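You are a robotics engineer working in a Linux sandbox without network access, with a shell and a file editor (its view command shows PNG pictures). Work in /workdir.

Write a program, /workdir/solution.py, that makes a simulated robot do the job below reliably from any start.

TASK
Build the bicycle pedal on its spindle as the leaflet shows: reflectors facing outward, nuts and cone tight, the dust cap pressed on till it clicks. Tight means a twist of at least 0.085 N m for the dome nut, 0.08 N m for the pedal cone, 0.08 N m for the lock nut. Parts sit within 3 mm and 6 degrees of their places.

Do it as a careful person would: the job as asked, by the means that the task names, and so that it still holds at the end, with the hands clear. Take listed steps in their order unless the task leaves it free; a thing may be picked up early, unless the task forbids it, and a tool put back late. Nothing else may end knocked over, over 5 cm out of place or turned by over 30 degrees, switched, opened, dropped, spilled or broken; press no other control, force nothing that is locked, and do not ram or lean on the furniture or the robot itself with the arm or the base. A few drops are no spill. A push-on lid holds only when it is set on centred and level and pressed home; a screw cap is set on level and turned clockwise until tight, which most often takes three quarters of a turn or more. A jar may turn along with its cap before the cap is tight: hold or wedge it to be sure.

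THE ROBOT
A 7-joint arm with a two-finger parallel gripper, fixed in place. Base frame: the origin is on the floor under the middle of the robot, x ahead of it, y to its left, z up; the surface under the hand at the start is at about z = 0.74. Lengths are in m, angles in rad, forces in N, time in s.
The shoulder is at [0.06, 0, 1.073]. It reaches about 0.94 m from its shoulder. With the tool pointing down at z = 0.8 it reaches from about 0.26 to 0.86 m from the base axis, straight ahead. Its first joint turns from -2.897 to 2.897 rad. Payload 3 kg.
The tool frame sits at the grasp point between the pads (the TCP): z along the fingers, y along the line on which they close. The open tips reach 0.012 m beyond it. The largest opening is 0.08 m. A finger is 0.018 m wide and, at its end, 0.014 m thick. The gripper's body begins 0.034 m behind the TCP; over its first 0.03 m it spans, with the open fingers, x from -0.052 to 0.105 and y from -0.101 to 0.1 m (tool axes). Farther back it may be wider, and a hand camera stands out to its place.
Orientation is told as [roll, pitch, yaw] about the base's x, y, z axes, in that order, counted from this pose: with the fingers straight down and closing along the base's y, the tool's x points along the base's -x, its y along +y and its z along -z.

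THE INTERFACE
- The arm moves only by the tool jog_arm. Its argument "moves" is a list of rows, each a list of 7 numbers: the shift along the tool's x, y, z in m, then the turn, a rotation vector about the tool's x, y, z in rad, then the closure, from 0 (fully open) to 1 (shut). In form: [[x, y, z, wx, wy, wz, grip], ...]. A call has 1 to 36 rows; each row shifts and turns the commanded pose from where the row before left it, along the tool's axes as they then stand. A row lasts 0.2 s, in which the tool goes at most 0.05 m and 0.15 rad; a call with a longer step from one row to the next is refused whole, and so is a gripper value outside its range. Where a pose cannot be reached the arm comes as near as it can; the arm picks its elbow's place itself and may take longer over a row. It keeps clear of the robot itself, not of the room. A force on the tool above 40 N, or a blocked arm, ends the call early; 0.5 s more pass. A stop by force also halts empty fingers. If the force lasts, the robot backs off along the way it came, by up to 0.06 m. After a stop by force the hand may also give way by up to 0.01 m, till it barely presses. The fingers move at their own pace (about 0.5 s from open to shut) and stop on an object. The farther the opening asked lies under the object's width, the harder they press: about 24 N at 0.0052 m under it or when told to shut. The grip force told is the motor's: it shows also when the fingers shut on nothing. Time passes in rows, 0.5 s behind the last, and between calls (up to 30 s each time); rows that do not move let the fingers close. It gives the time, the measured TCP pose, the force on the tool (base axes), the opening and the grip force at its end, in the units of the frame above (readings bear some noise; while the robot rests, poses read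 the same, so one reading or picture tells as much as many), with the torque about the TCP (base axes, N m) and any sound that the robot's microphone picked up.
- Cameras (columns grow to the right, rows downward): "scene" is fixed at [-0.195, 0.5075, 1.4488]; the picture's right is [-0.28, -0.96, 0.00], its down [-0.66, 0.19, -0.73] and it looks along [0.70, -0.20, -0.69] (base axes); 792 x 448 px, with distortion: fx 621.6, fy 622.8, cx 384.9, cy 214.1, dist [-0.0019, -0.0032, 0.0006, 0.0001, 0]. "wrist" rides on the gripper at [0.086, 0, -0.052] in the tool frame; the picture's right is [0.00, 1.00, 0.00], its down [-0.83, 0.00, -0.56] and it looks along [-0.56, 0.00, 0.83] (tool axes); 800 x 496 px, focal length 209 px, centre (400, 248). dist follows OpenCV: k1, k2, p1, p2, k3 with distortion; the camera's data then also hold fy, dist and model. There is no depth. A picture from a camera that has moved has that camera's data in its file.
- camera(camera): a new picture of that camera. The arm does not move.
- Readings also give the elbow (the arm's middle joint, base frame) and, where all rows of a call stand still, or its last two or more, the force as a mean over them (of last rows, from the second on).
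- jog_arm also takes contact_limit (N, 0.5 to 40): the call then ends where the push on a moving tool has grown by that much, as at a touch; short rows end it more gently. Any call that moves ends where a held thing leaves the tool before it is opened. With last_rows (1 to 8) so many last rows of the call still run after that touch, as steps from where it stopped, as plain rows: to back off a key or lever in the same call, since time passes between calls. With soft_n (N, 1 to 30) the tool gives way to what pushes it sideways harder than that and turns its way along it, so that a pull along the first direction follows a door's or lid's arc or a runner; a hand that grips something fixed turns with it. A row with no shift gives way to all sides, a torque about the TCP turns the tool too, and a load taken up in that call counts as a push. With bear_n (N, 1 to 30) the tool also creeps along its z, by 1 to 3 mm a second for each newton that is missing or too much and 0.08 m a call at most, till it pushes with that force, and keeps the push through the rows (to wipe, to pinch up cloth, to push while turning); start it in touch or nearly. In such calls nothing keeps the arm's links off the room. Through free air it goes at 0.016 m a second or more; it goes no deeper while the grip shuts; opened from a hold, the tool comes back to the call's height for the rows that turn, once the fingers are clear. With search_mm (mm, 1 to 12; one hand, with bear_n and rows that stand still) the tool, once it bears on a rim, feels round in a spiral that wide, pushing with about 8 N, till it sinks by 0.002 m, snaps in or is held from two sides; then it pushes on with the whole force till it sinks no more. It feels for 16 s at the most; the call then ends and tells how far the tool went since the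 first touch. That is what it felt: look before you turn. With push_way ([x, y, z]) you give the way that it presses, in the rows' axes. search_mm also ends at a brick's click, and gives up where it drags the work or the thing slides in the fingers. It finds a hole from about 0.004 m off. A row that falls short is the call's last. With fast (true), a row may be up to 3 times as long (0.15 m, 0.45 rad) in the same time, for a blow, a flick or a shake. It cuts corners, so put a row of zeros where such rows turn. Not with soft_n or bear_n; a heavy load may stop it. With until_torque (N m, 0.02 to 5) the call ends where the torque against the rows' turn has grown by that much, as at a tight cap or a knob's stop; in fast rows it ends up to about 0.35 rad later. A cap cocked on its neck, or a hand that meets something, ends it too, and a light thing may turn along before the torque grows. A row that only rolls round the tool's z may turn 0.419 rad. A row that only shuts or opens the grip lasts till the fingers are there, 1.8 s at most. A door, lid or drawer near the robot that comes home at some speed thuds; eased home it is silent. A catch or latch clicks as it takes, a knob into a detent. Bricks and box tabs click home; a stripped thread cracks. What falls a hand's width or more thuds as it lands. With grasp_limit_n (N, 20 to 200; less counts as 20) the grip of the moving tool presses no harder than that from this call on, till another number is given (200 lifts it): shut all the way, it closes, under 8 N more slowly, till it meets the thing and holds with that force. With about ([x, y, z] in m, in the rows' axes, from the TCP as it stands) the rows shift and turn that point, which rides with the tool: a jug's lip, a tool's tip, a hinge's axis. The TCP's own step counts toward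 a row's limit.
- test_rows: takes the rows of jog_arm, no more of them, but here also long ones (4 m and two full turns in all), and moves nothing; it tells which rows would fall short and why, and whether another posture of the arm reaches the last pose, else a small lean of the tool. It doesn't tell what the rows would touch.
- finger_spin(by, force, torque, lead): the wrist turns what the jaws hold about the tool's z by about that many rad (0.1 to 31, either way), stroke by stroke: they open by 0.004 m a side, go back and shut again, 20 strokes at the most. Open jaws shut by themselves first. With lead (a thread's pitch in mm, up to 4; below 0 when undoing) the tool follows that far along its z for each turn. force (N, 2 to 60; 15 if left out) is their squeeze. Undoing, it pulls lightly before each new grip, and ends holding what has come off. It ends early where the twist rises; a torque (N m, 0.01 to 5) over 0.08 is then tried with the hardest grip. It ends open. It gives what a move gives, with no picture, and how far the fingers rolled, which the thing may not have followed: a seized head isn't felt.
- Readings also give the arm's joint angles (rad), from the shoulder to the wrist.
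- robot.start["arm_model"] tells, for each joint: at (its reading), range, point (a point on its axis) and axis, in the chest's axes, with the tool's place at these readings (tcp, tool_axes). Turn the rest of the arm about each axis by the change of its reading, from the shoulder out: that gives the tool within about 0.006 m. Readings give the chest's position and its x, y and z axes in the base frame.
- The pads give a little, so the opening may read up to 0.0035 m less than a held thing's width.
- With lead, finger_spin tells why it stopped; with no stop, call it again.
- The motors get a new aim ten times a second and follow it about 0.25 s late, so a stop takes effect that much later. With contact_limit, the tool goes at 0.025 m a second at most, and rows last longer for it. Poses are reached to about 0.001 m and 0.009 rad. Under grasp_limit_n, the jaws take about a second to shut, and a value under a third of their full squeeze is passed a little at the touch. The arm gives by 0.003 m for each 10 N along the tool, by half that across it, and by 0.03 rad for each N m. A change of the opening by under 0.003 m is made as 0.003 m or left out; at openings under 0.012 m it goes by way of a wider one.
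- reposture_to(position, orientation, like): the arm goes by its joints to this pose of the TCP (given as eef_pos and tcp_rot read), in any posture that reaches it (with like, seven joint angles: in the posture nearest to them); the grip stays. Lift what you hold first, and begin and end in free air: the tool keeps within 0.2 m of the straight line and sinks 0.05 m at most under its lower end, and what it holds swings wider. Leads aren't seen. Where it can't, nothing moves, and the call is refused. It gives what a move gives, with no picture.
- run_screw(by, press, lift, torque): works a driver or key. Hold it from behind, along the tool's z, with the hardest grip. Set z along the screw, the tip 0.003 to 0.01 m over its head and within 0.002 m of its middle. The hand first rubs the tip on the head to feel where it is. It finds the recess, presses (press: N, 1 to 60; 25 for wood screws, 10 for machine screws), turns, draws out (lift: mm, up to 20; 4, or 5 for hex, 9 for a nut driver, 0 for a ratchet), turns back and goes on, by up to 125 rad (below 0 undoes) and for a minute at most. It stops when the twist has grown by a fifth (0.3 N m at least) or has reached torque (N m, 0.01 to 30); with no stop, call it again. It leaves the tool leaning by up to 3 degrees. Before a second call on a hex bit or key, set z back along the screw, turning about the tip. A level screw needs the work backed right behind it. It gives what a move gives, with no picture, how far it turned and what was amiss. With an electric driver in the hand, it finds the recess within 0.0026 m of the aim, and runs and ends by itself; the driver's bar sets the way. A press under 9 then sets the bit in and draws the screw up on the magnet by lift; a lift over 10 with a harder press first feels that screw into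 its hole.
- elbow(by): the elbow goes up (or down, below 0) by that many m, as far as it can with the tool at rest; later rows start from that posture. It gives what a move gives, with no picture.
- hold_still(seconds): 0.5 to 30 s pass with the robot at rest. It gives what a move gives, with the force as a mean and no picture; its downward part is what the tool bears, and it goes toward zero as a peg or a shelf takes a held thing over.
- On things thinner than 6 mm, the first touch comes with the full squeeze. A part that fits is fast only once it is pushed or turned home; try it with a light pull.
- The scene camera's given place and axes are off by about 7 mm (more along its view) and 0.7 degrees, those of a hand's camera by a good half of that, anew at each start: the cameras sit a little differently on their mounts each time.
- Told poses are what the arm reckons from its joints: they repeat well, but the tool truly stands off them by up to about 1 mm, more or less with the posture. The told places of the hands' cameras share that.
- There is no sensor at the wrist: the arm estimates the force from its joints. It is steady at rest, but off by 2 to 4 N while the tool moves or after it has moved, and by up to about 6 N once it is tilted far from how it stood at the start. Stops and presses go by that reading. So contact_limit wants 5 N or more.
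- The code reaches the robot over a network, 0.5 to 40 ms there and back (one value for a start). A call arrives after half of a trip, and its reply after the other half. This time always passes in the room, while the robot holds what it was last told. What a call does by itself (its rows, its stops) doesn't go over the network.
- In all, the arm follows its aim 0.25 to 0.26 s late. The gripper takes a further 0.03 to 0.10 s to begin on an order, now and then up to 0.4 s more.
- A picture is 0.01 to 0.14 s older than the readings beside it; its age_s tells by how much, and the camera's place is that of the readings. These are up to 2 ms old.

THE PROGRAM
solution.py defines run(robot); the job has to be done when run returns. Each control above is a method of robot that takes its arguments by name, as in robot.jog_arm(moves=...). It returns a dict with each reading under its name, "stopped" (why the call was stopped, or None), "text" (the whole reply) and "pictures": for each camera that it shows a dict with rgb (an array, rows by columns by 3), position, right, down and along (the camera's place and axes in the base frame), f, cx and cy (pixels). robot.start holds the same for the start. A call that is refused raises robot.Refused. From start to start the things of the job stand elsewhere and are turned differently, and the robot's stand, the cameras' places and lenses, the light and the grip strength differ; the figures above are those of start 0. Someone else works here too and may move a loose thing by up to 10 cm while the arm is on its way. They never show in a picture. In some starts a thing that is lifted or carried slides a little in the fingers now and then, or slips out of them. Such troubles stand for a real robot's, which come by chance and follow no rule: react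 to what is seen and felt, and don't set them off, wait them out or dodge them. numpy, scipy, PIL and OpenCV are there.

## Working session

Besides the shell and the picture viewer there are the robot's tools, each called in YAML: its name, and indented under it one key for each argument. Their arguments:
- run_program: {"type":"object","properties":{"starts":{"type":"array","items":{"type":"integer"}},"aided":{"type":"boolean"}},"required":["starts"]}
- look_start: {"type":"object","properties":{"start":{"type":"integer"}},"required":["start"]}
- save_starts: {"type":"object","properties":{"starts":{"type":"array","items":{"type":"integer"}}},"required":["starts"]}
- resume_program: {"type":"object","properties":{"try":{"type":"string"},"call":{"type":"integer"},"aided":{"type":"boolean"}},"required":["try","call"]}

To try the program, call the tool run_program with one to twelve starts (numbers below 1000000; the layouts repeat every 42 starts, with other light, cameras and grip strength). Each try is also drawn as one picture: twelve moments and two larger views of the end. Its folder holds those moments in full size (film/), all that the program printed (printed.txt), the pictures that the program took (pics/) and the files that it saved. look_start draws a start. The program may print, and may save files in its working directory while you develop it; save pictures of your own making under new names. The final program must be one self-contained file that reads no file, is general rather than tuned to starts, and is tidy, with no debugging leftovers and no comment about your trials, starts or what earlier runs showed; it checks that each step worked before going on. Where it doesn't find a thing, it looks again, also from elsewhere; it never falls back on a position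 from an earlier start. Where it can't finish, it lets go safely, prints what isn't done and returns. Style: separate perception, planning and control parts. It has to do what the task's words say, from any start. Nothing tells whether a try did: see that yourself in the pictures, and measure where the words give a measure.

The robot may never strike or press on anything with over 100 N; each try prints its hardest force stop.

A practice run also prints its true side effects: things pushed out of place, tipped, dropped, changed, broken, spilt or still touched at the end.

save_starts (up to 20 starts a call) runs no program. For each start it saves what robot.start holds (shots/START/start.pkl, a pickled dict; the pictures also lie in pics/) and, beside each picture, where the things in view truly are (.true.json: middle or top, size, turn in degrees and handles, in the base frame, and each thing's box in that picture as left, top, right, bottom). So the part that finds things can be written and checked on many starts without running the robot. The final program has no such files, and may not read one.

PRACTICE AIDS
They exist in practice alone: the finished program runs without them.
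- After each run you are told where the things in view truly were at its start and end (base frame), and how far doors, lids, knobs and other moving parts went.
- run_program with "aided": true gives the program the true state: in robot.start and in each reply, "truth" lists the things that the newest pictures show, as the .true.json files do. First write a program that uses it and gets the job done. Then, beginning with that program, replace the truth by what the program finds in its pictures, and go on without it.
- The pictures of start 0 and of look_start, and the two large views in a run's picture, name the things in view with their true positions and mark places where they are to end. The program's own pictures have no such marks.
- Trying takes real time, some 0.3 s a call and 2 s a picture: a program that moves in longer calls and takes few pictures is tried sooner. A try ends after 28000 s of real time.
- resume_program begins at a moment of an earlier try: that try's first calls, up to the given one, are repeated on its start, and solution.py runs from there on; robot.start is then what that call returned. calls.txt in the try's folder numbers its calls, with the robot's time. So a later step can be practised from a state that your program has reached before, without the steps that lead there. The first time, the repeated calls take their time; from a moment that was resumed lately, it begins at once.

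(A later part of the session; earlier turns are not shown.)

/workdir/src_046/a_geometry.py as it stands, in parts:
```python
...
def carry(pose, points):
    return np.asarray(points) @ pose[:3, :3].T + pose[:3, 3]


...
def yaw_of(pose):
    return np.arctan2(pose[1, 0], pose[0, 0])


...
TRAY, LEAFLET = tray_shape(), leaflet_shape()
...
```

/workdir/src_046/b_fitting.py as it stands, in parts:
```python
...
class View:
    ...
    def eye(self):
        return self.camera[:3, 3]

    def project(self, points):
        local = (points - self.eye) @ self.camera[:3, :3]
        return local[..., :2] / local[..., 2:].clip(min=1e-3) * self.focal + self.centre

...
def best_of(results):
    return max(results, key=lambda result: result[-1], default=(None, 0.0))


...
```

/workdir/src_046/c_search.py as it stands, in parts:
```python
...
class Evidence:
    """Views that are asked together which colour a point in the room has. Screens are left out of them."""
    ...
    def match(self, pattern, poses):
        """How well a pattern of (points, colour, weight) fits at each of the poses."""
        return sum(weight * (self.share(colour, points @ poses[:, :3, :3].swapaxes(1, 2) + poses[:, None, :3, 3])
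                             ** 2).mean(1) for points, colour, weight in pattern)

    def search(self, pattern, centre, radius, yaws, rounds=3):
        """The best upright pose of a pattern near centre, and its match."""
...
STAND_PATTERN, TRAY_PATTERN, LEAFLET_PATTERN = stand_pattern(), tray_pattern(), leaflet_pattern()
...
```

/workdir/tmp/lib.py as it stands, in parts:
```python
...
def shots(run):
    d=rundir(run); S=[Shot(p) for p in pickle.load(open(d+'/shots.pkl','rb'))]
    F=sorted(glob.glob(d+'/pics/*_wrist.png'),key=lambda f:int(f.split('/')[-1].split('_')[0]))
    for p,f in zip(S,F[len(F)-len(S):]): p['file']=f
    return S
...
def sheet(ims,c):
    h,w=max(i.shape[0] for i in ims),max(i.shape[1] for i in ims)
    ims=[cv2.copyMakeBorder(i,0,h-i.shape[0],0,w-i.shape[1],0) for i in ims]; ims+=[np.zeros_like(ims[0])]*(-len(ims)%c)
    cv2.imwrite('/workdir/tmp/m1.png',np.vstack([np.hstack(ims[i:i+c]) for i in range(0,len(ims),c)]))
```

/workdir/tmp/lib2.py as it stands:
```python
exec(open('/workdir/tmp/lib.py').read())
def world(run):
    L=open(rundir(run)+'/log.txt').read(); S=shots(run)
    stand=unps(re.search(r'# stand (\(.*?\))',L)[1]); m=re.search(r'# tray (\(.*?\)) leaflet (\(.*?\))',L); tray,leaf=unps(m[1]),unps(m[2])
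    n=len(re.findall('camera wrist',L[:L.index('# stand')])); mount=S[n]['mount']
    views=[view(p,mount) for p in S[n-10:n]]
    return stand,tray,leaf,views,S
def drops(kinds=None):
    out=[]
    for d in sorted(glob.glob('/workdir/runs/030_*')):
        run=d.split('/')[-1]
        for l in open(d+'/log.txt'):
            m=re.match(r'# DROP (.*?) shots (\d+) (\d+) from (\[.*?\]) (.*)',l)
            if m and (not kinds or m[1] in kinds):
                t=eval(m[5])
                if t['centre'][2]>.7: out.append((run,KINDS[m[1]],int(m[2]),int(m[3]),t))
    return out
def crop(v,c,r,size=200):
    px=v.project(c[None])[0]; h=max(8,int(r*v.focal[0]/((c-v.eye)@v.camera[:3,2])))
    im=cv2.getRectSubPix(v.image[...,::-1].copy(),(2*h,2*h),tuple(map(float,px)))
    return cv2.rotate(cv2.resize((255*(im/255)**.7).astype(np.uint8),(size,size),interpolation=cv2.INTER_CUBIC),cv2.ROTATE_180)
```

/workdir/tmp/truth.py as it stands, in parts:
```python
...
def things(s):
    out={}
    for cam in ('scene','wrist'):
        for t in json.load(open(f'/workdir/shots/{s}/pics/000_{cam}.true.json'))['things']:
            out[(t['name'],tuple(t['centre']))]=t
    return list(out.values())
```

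View /workdir/tmp/m1.png

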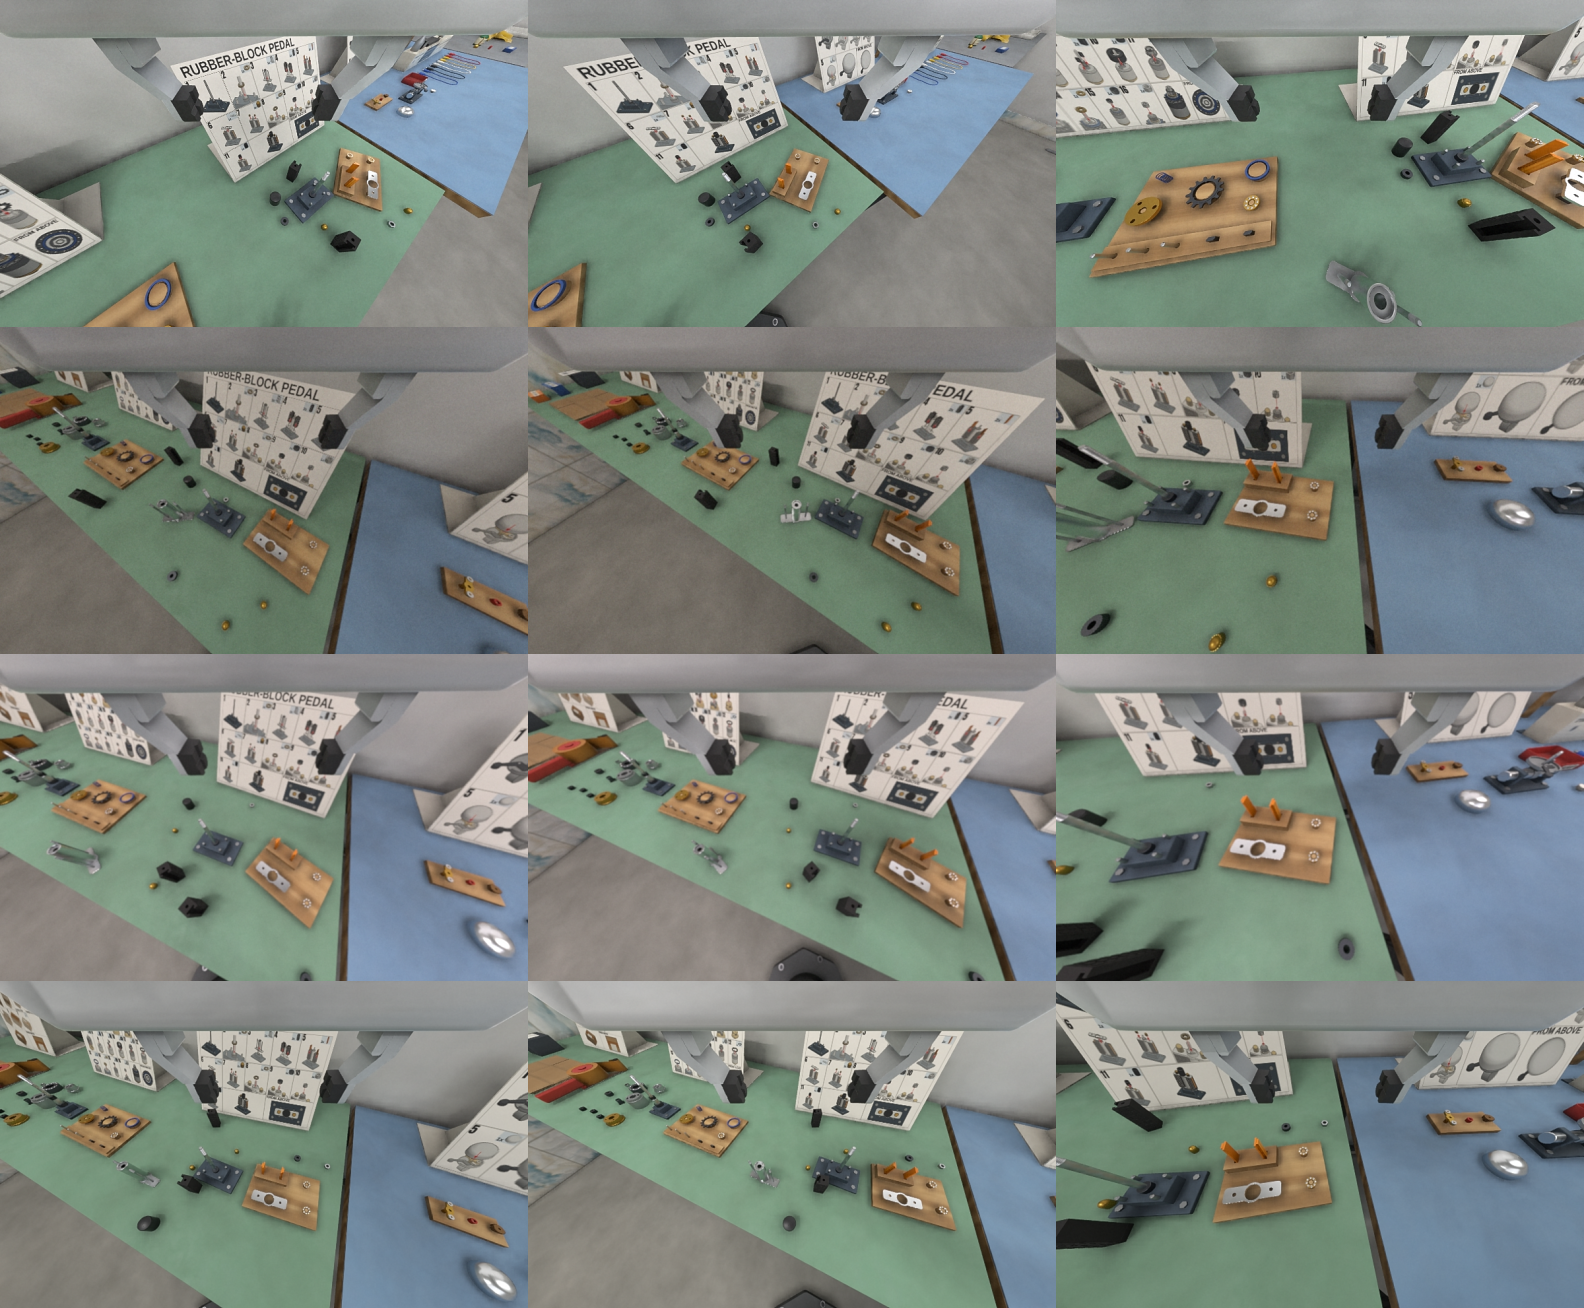

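```bash
cd /workdir; cat > tmp/n1.py <<'P'
exec(open('/workdir/tmp/lib3.py').read())
import time
seen=set(); ims=[]
for d in sorted(glob.glob('/workdir/runs/0[234]*'))[::-1]:
    run=d.split('/')[-1]; s=int(run.split('start')[1])
    if s%42 in seen or not glob.glob(d+'/shots.pkl') or run[:3] in ('038','039','040','041','044') or run[:3]<'029': continue
    try: stand,tray,leaf,views,S=world(run)
    except Exception as e: continue
    seen.add(s%42); ev=Evidence(views); t0=time.time(); out=[]; things=[(LEAFLET,leaf)]
    for side in (-1,1):
        seeds=carry(leaf,[[side*x,y,0] for x in (520,660,800) for y in (-70,70)])
        yaws=yaw_of(leaf)+np.arange(-3,4)*0.15
        rough=sorted((ev.search(LEAFLET_PATTERN,sd,60,yaws,1) for sd in seeds),key=lambda p:-p[1])
        p,m=best_of(ev.search(LEAFLET_PATTERN,q[:3,3],45,yaw_of(q)+np.arange(-2,3)*0.08,4) for q,_ in rough[:3])
        r=inv(leaf)@p; out.append('(%4.0f %4.0f %4.0f) %.2f'%(*r[:2,3],np.degrees(yaw_of(r)),m)); things.append((LEAFLET,p))
    print(run,s%42,'own %.2f'%ev.match(LEAFLET_PATTERN,leaf[None])[0],*out,'%.1fs'%(time.time()-t0),flush=True)
    if len(ims)<12:
        v=views[[i for i in range(10) if views[i].eye[2]>1080][0]]
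        im=v.image[...,::-1].astype(np.uint8).copy()
        for sh,P in things:
            pts=carry(P,sh.skeleton); loc=carry(inv(v.camera),pts); px=v.project(pts[loc[:,2]>20])
            for q in px: 
                if abs(q).max()<2000: cv2.circle(im,(int(q[0]),int(q[1])),2,(0,0,255),-1)
        ims.append(cv2.resize(cv2.rotate(im,cv2.ROTATE_180),None,fx=.62,fy=.62,interpolation=cv2.INTER_AREA))
sheet(ims,3)
P
python3 tmp/n1.py
```

```text
045_start8 8 own 1.16 (-746   90   -3) 1.03 ( 463   35    6) 0.45 0.4s
045_start3 3 own 1.13 (-581  -77    4) 1.02 ( 610  126   -1) 0.43 0.4s
045_start27 27 own 1.01 (-601   34   -3) 1.02 ( 603   42    1) 0.43 0.4s
042_start99 15 own 0.98 (-564   38   -5) 1.04 ( 925   57   29) 0.43 0.4s
042_start98 14 own 1.16 (-693  -82    5) 1.02 ( 502   80    6) 0.43 0.4s
042_start94 10 own 1.02 (-730  131   -3) 1.03 ( 710  166   12) 0.43 0.4s
042_start91 7 own 1.04 (-669  -73    5) 0.94 ( 527  107    2) 0.41 0.4s
042_start90 6 own 1.17 (-587  -18    4) 1.08 ( 610  106   15) 0.48 0.4s
042_start89 5 own 1.09 (-679   99   -8) 0.91 ( 715  124   39) 0.43 0.4s
042_start84 0 own 1.11 (-556  201  -15) 0.91 ( 843 -113  -14) 0.44 0.4s
042_start100 16 own 1.06 (-687  -39    3) 0.99 ( 495   87   26) 0.44 0.4s
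037_start83 41 own 0.87 (-662  -32    3) 0.95 ( 531   96   10) 0.43 0.4s
037_start75 33 own 1.18 (-621   52   -6) 1.00 ( 580   52  -23) 0.43 0.4s
037_start72 30 own 1.20 (-728  162   -7) 0.99 ( 714  -16   -9) 0.42 0.4s
037_start66 24 own 1.16 (-757  143   -9) 0.98 ( 650  152   35) 0.45 0.4s
037_start63 21 own 1.07 (-736   68   -6) 1.03 ( 747   17   14) 0.44 0.4s
037_start55 13 own 1.16 (-586 -107   12) 1.05 ( 581  167   23) 0.48 0.4s
037_start54 12 own 1.15 (-829 -206  -34) 0.46 ( 608  168    4) 0.60 0.4s
037_start51 9 own 1.15 (-641  141   -9) 0.98 ( 543   22   17) 0.44 0.4s
037_start46 4 own 1.14 (-746  112   -6) 0.96 ( 681  166   27) 0.42 0.4s
037_start43 1 own 1.14 (-631  -92   13) 0.97 ( 566   26   -8) 0.28 0.4s
036_start82 40 own 1.12 (-545   10    5) 1.01 ( 650  192   11) 0.43 0.4s
036_start81 39 own 1.00 (-594  -85    7) 1.03 ( 598  119    5) 0.43 0.4s
036_start80 38 own 1.15 (-769   39    0) 1.00 ( 416   85   27) 0.43 0.4s
036_start79 37 own 1.16 (-576  -74    5) 1.01 ( 625  119   -5) 0.45 0.4s
036_start77 35 own 1.05 (-686   88    2) 0.95 ( 505  162   33) 0.41 0.4s
036_start76 34 own 1.11 (-570  -19   -1) 1.01 ( 893   95   30) 0.43 0.4s
036_start53 11 own 1.16 (-734   63   -1) 1.02 ( 461   71   15) 0.43 0.4s
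036_start44 2 own 1.15 (-655   81   -7) 1.02 ( 807  107   40) 0.47 0.4s
035_start36 36 own 1.12 (-708   72    2) 0.92 ( 699   96   -2) 0.36 0.4s
035_start32 32 own 1.19 (-731  -44    3) 1.02 ( 460   96   17) 0.42 0.4s
034_start31 31 own 1.17 (-668  156  -12) 1.05 ( 566  217   10) 0.66 0.4s
034_start29 29 own 1.05 (-662   82   -8) 1.01 ( 549  112    7) 0.46 0.4s
034_start26 26 own 1.20 (-585  144  -11) 1.13 ( 639  215    5) 0.67 0.4s
034_start20 20 own 0.96 (-586   40    2) 1.03 ( 611  125   13) 0.44 0.4s
033_start28 28 own 1.10 (-743  103   -6) 1.01 ( 747   11   13) 0.40 0.4s
033_start25 25 own 1.08 (-668  117  -11) 0.85 ( 517  163   10) 0.51 0.4s
033_start22 22 own 1.06 (-610    7    1) 1.03 ( 858   86   15) 0.45 0.4s
033_start19 19 own 1.15 (-734    1   -1) 0.97 ( 467   94   23) 0.43 0.4s
032_start23 23 own 1.19 (-553  -44    7) 1.08 ( 635  133   21) 0.46 0.4s
030_start18 18 own 1.16 (-746    4    3) 0.99 ( 475   94   18) 0.41 0.4s
030_start17 17 own 1.13 (-570  136   -9) 1.02 ( 635  -16   -8) 0.42 0.4s
```

View /workdir/tmp/m1.png

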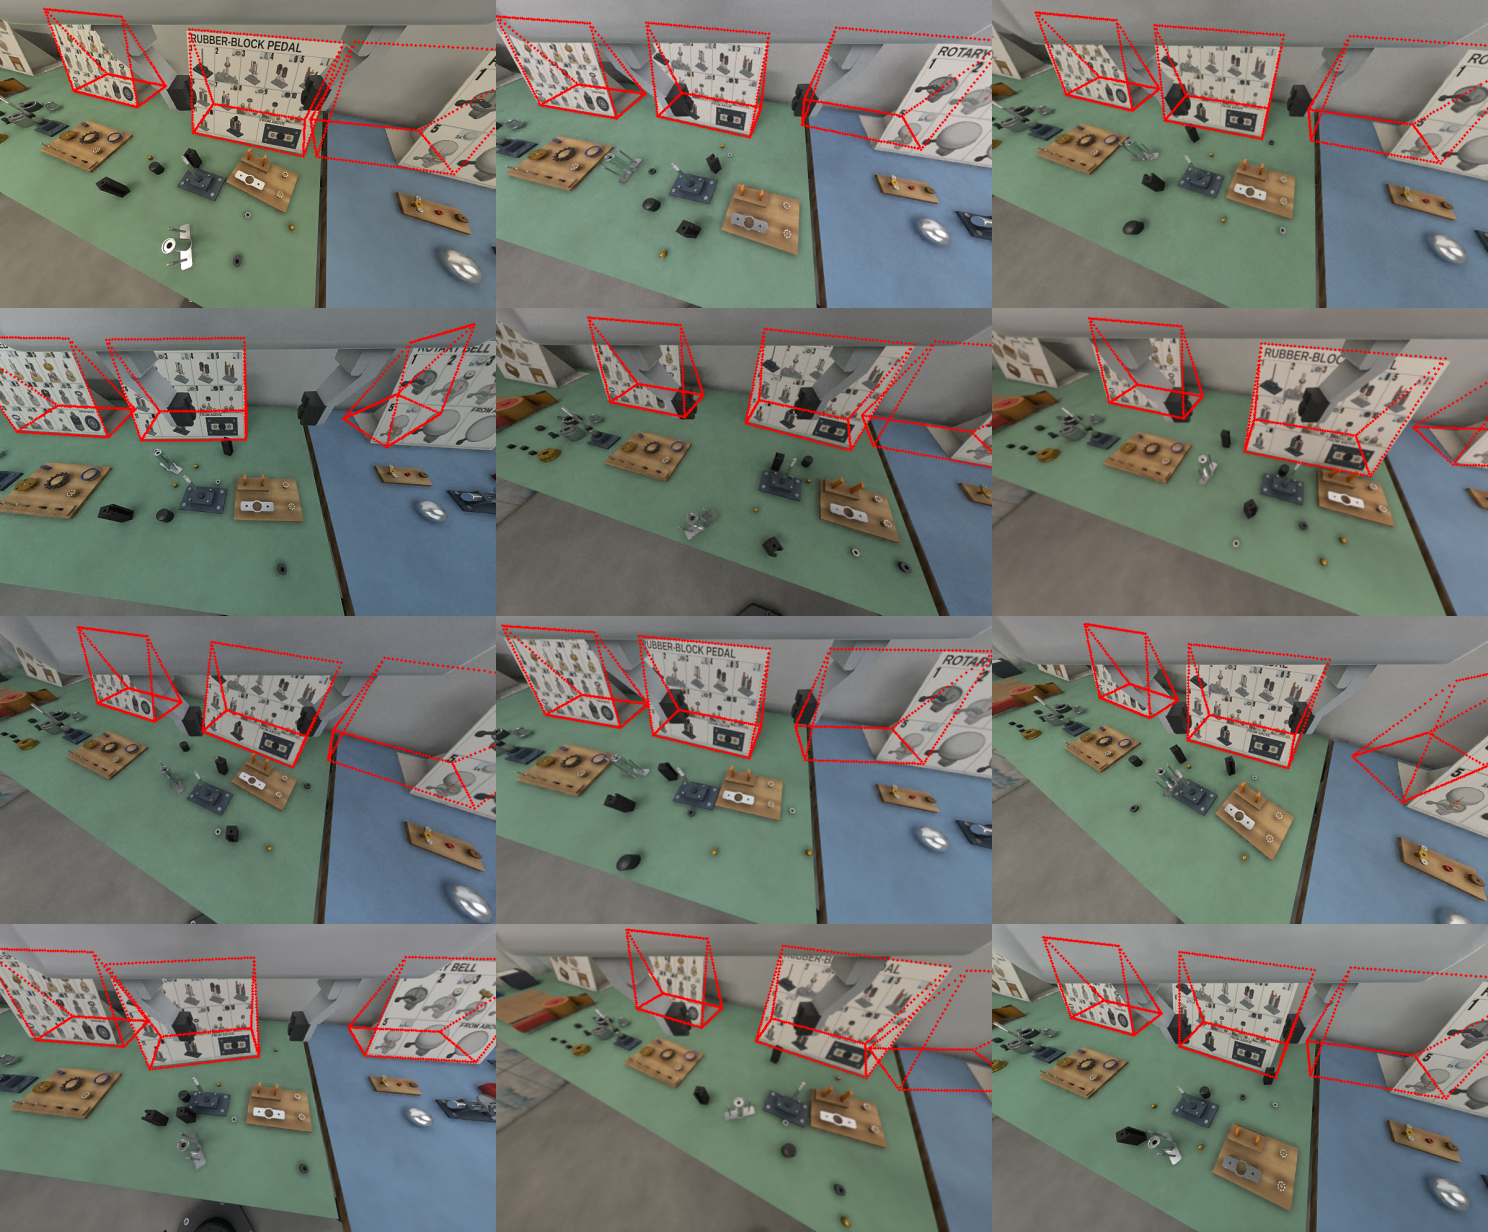

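```bash
cd /workdir; cat > tmp/endv.py <<'P'
# endv.py run-prefix : for each try the pedal in the last pictures before the cap (from the sides) and at the end
import cv2,numpy as np,glob,sys,json
rows=[]
for d in sorted(glob.glob('/workdir/runs/'+sys.argv[1]+'_*')):
    fs=sorted(glob.glob(d+'/pics/*_wrist.png'),key=lambda f:int(f.split('/')[-1].split('_')[0]))
    row=[]
    for f in fs[-2:]:
        im=cv2.rotate(cv2.imread(f),cv2.ROTATE_180)[130:330,310:490]
        row.append(cv2.resize((255*(im/255)**.7).astype(np.uint8),None,fx=1.6,fy=1.6,interpolation=cv2.INTER_CUBIC))
    row=np.hstack(row); cv2.putText(row,d.split('start')[1],(5,20),0,.7,(0,0,255),2); rows.append(row)
while len(rows)%3: rows.append(rows[0]*0)
cv2.imwrite('/workdir/tmp/m1.png',np.vstack([np.hstack(rows[i:i+3]) for i in range(0,len(rows),3)]))
P
python3 tmp/endv.py 046
```

```text
(no output)
```

View /workdir/tmp/m1.png

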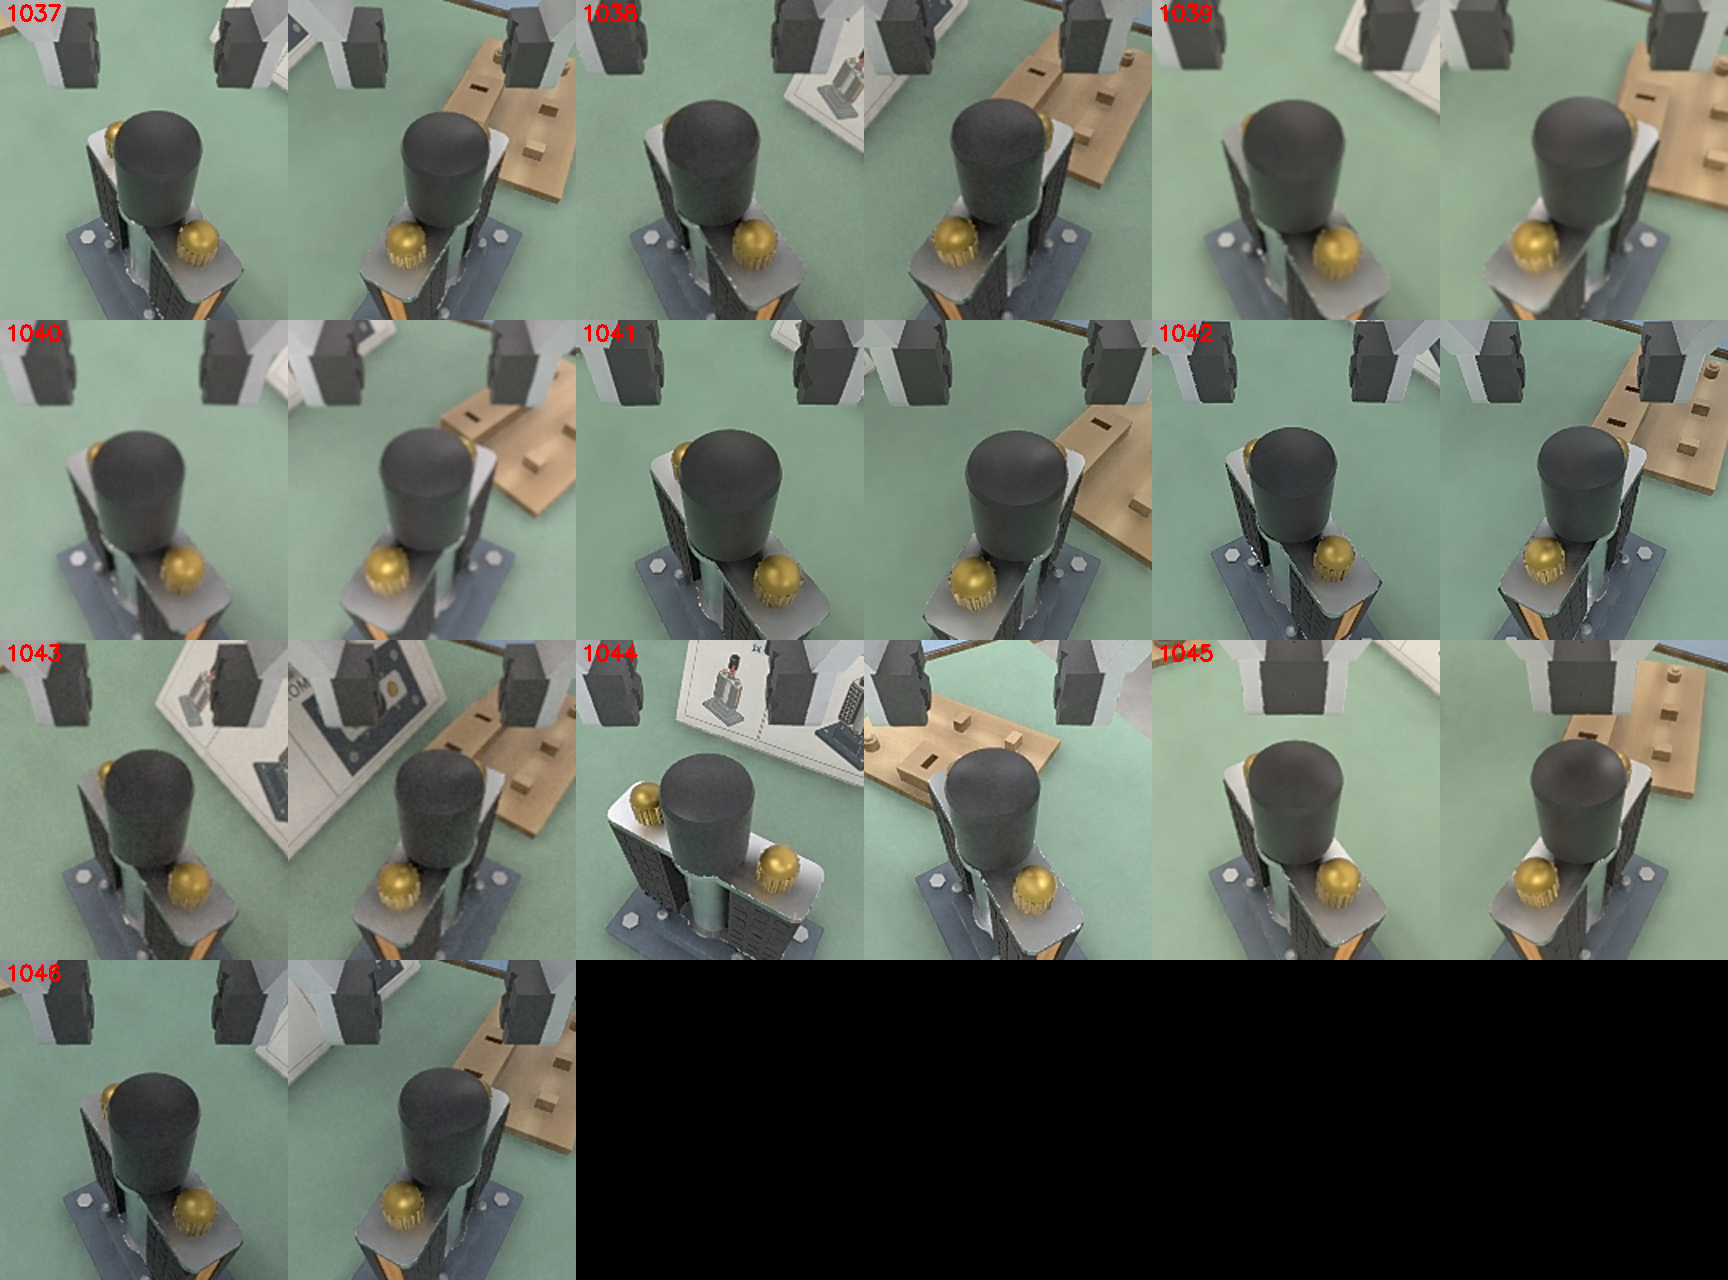

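```bash
cd /workdir; cat > tmp/ov.py <<'P'
# ov.py run first last [step] : thumbnails of the pictures between two call numbers
import cv2,numpy as np,sys,glob
run=sys.argv[1]; a,b=int(sys.argv[2]),int(sys.argv[3]); st=int(sys.argv[4]) if len(sys.argv)>4 else 1
fs=sorted((int(f.split('/')[-1].split('_')[0]),f) for f in glob.glob(f'/workdir/runs/{run}/pics/*_wrist.png')); ims=[]
for n,f in [x for x in fs if a<=x[0]<=b][::st]:
    im=cv2.rotate(cv2.imread(f),cv2.ROTATE_180)[100:380,280:520]; im=cv2.resize((255*(im/255)**.75).astype(np.uint8),None,fx=.75,fy=.75,interpolation=cv2.INTER_AREA)
    cv2.putText(im,str(n),(5,16),0,.55,(0,0,255),2); ims.append(im)
while len(ims)%9: ims.append(ims[0]*0)
cv2.imwrite('/workdir/tmp/m1.png',np.vstack([np.hstack(ims[i:i+9]) for i in range(0,len(ims),9)])); print(len(ims))
P
python3 tmp/ov.py 046_start1040 55 330
```

```text
54
```

View /workdir/tmp/m1.png

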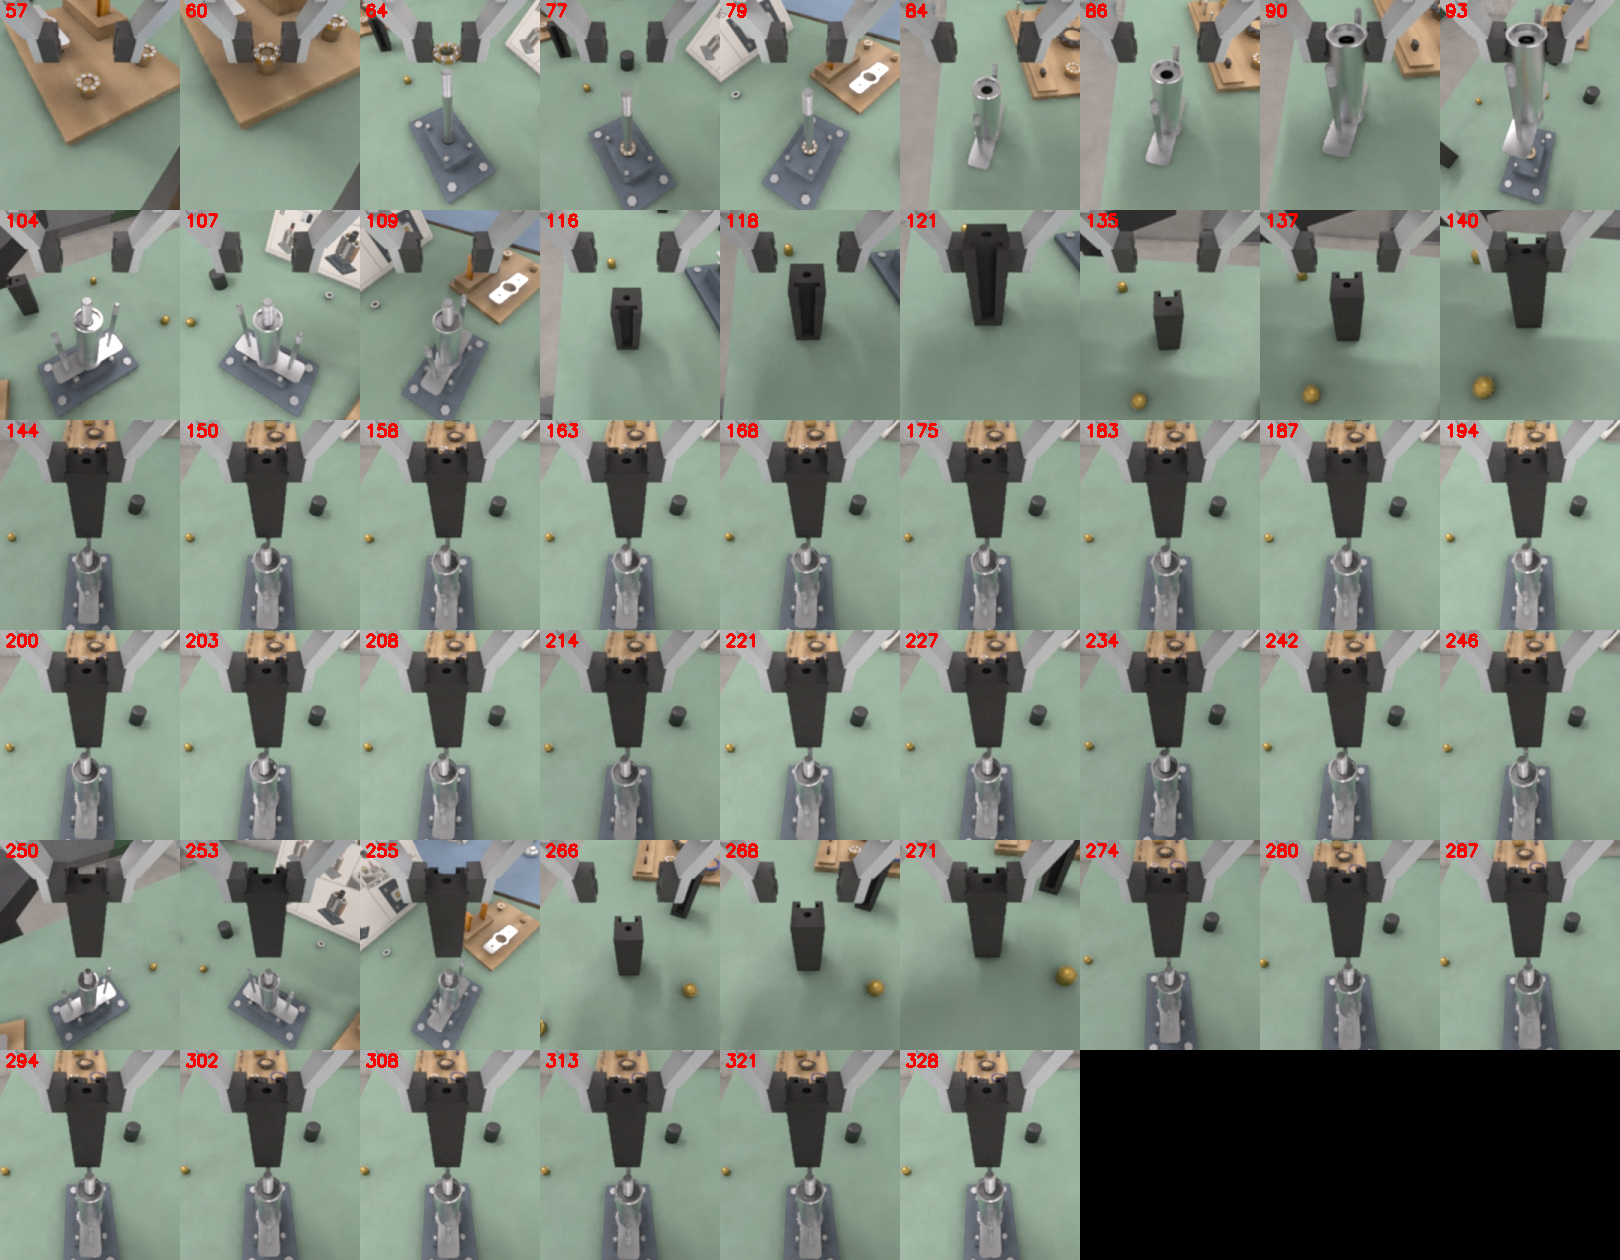

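```bash
cd /workdir; python3 tmp/ov.py 046_start1040 370 470; cp tmp/m1.png tmp/m2.png; python3 tmp/ov.py 046_start1037 95 420; python3 - <<'P'
import cv2,numpy as np
cv2.imwrite('/workdir/tmp/m1.png',np.vstack([cv2.imread('/workdir/tmp/m2.png'),cv2.imread('/workdir/tmp/m1.png')]))
P
```

```text
18
63
```

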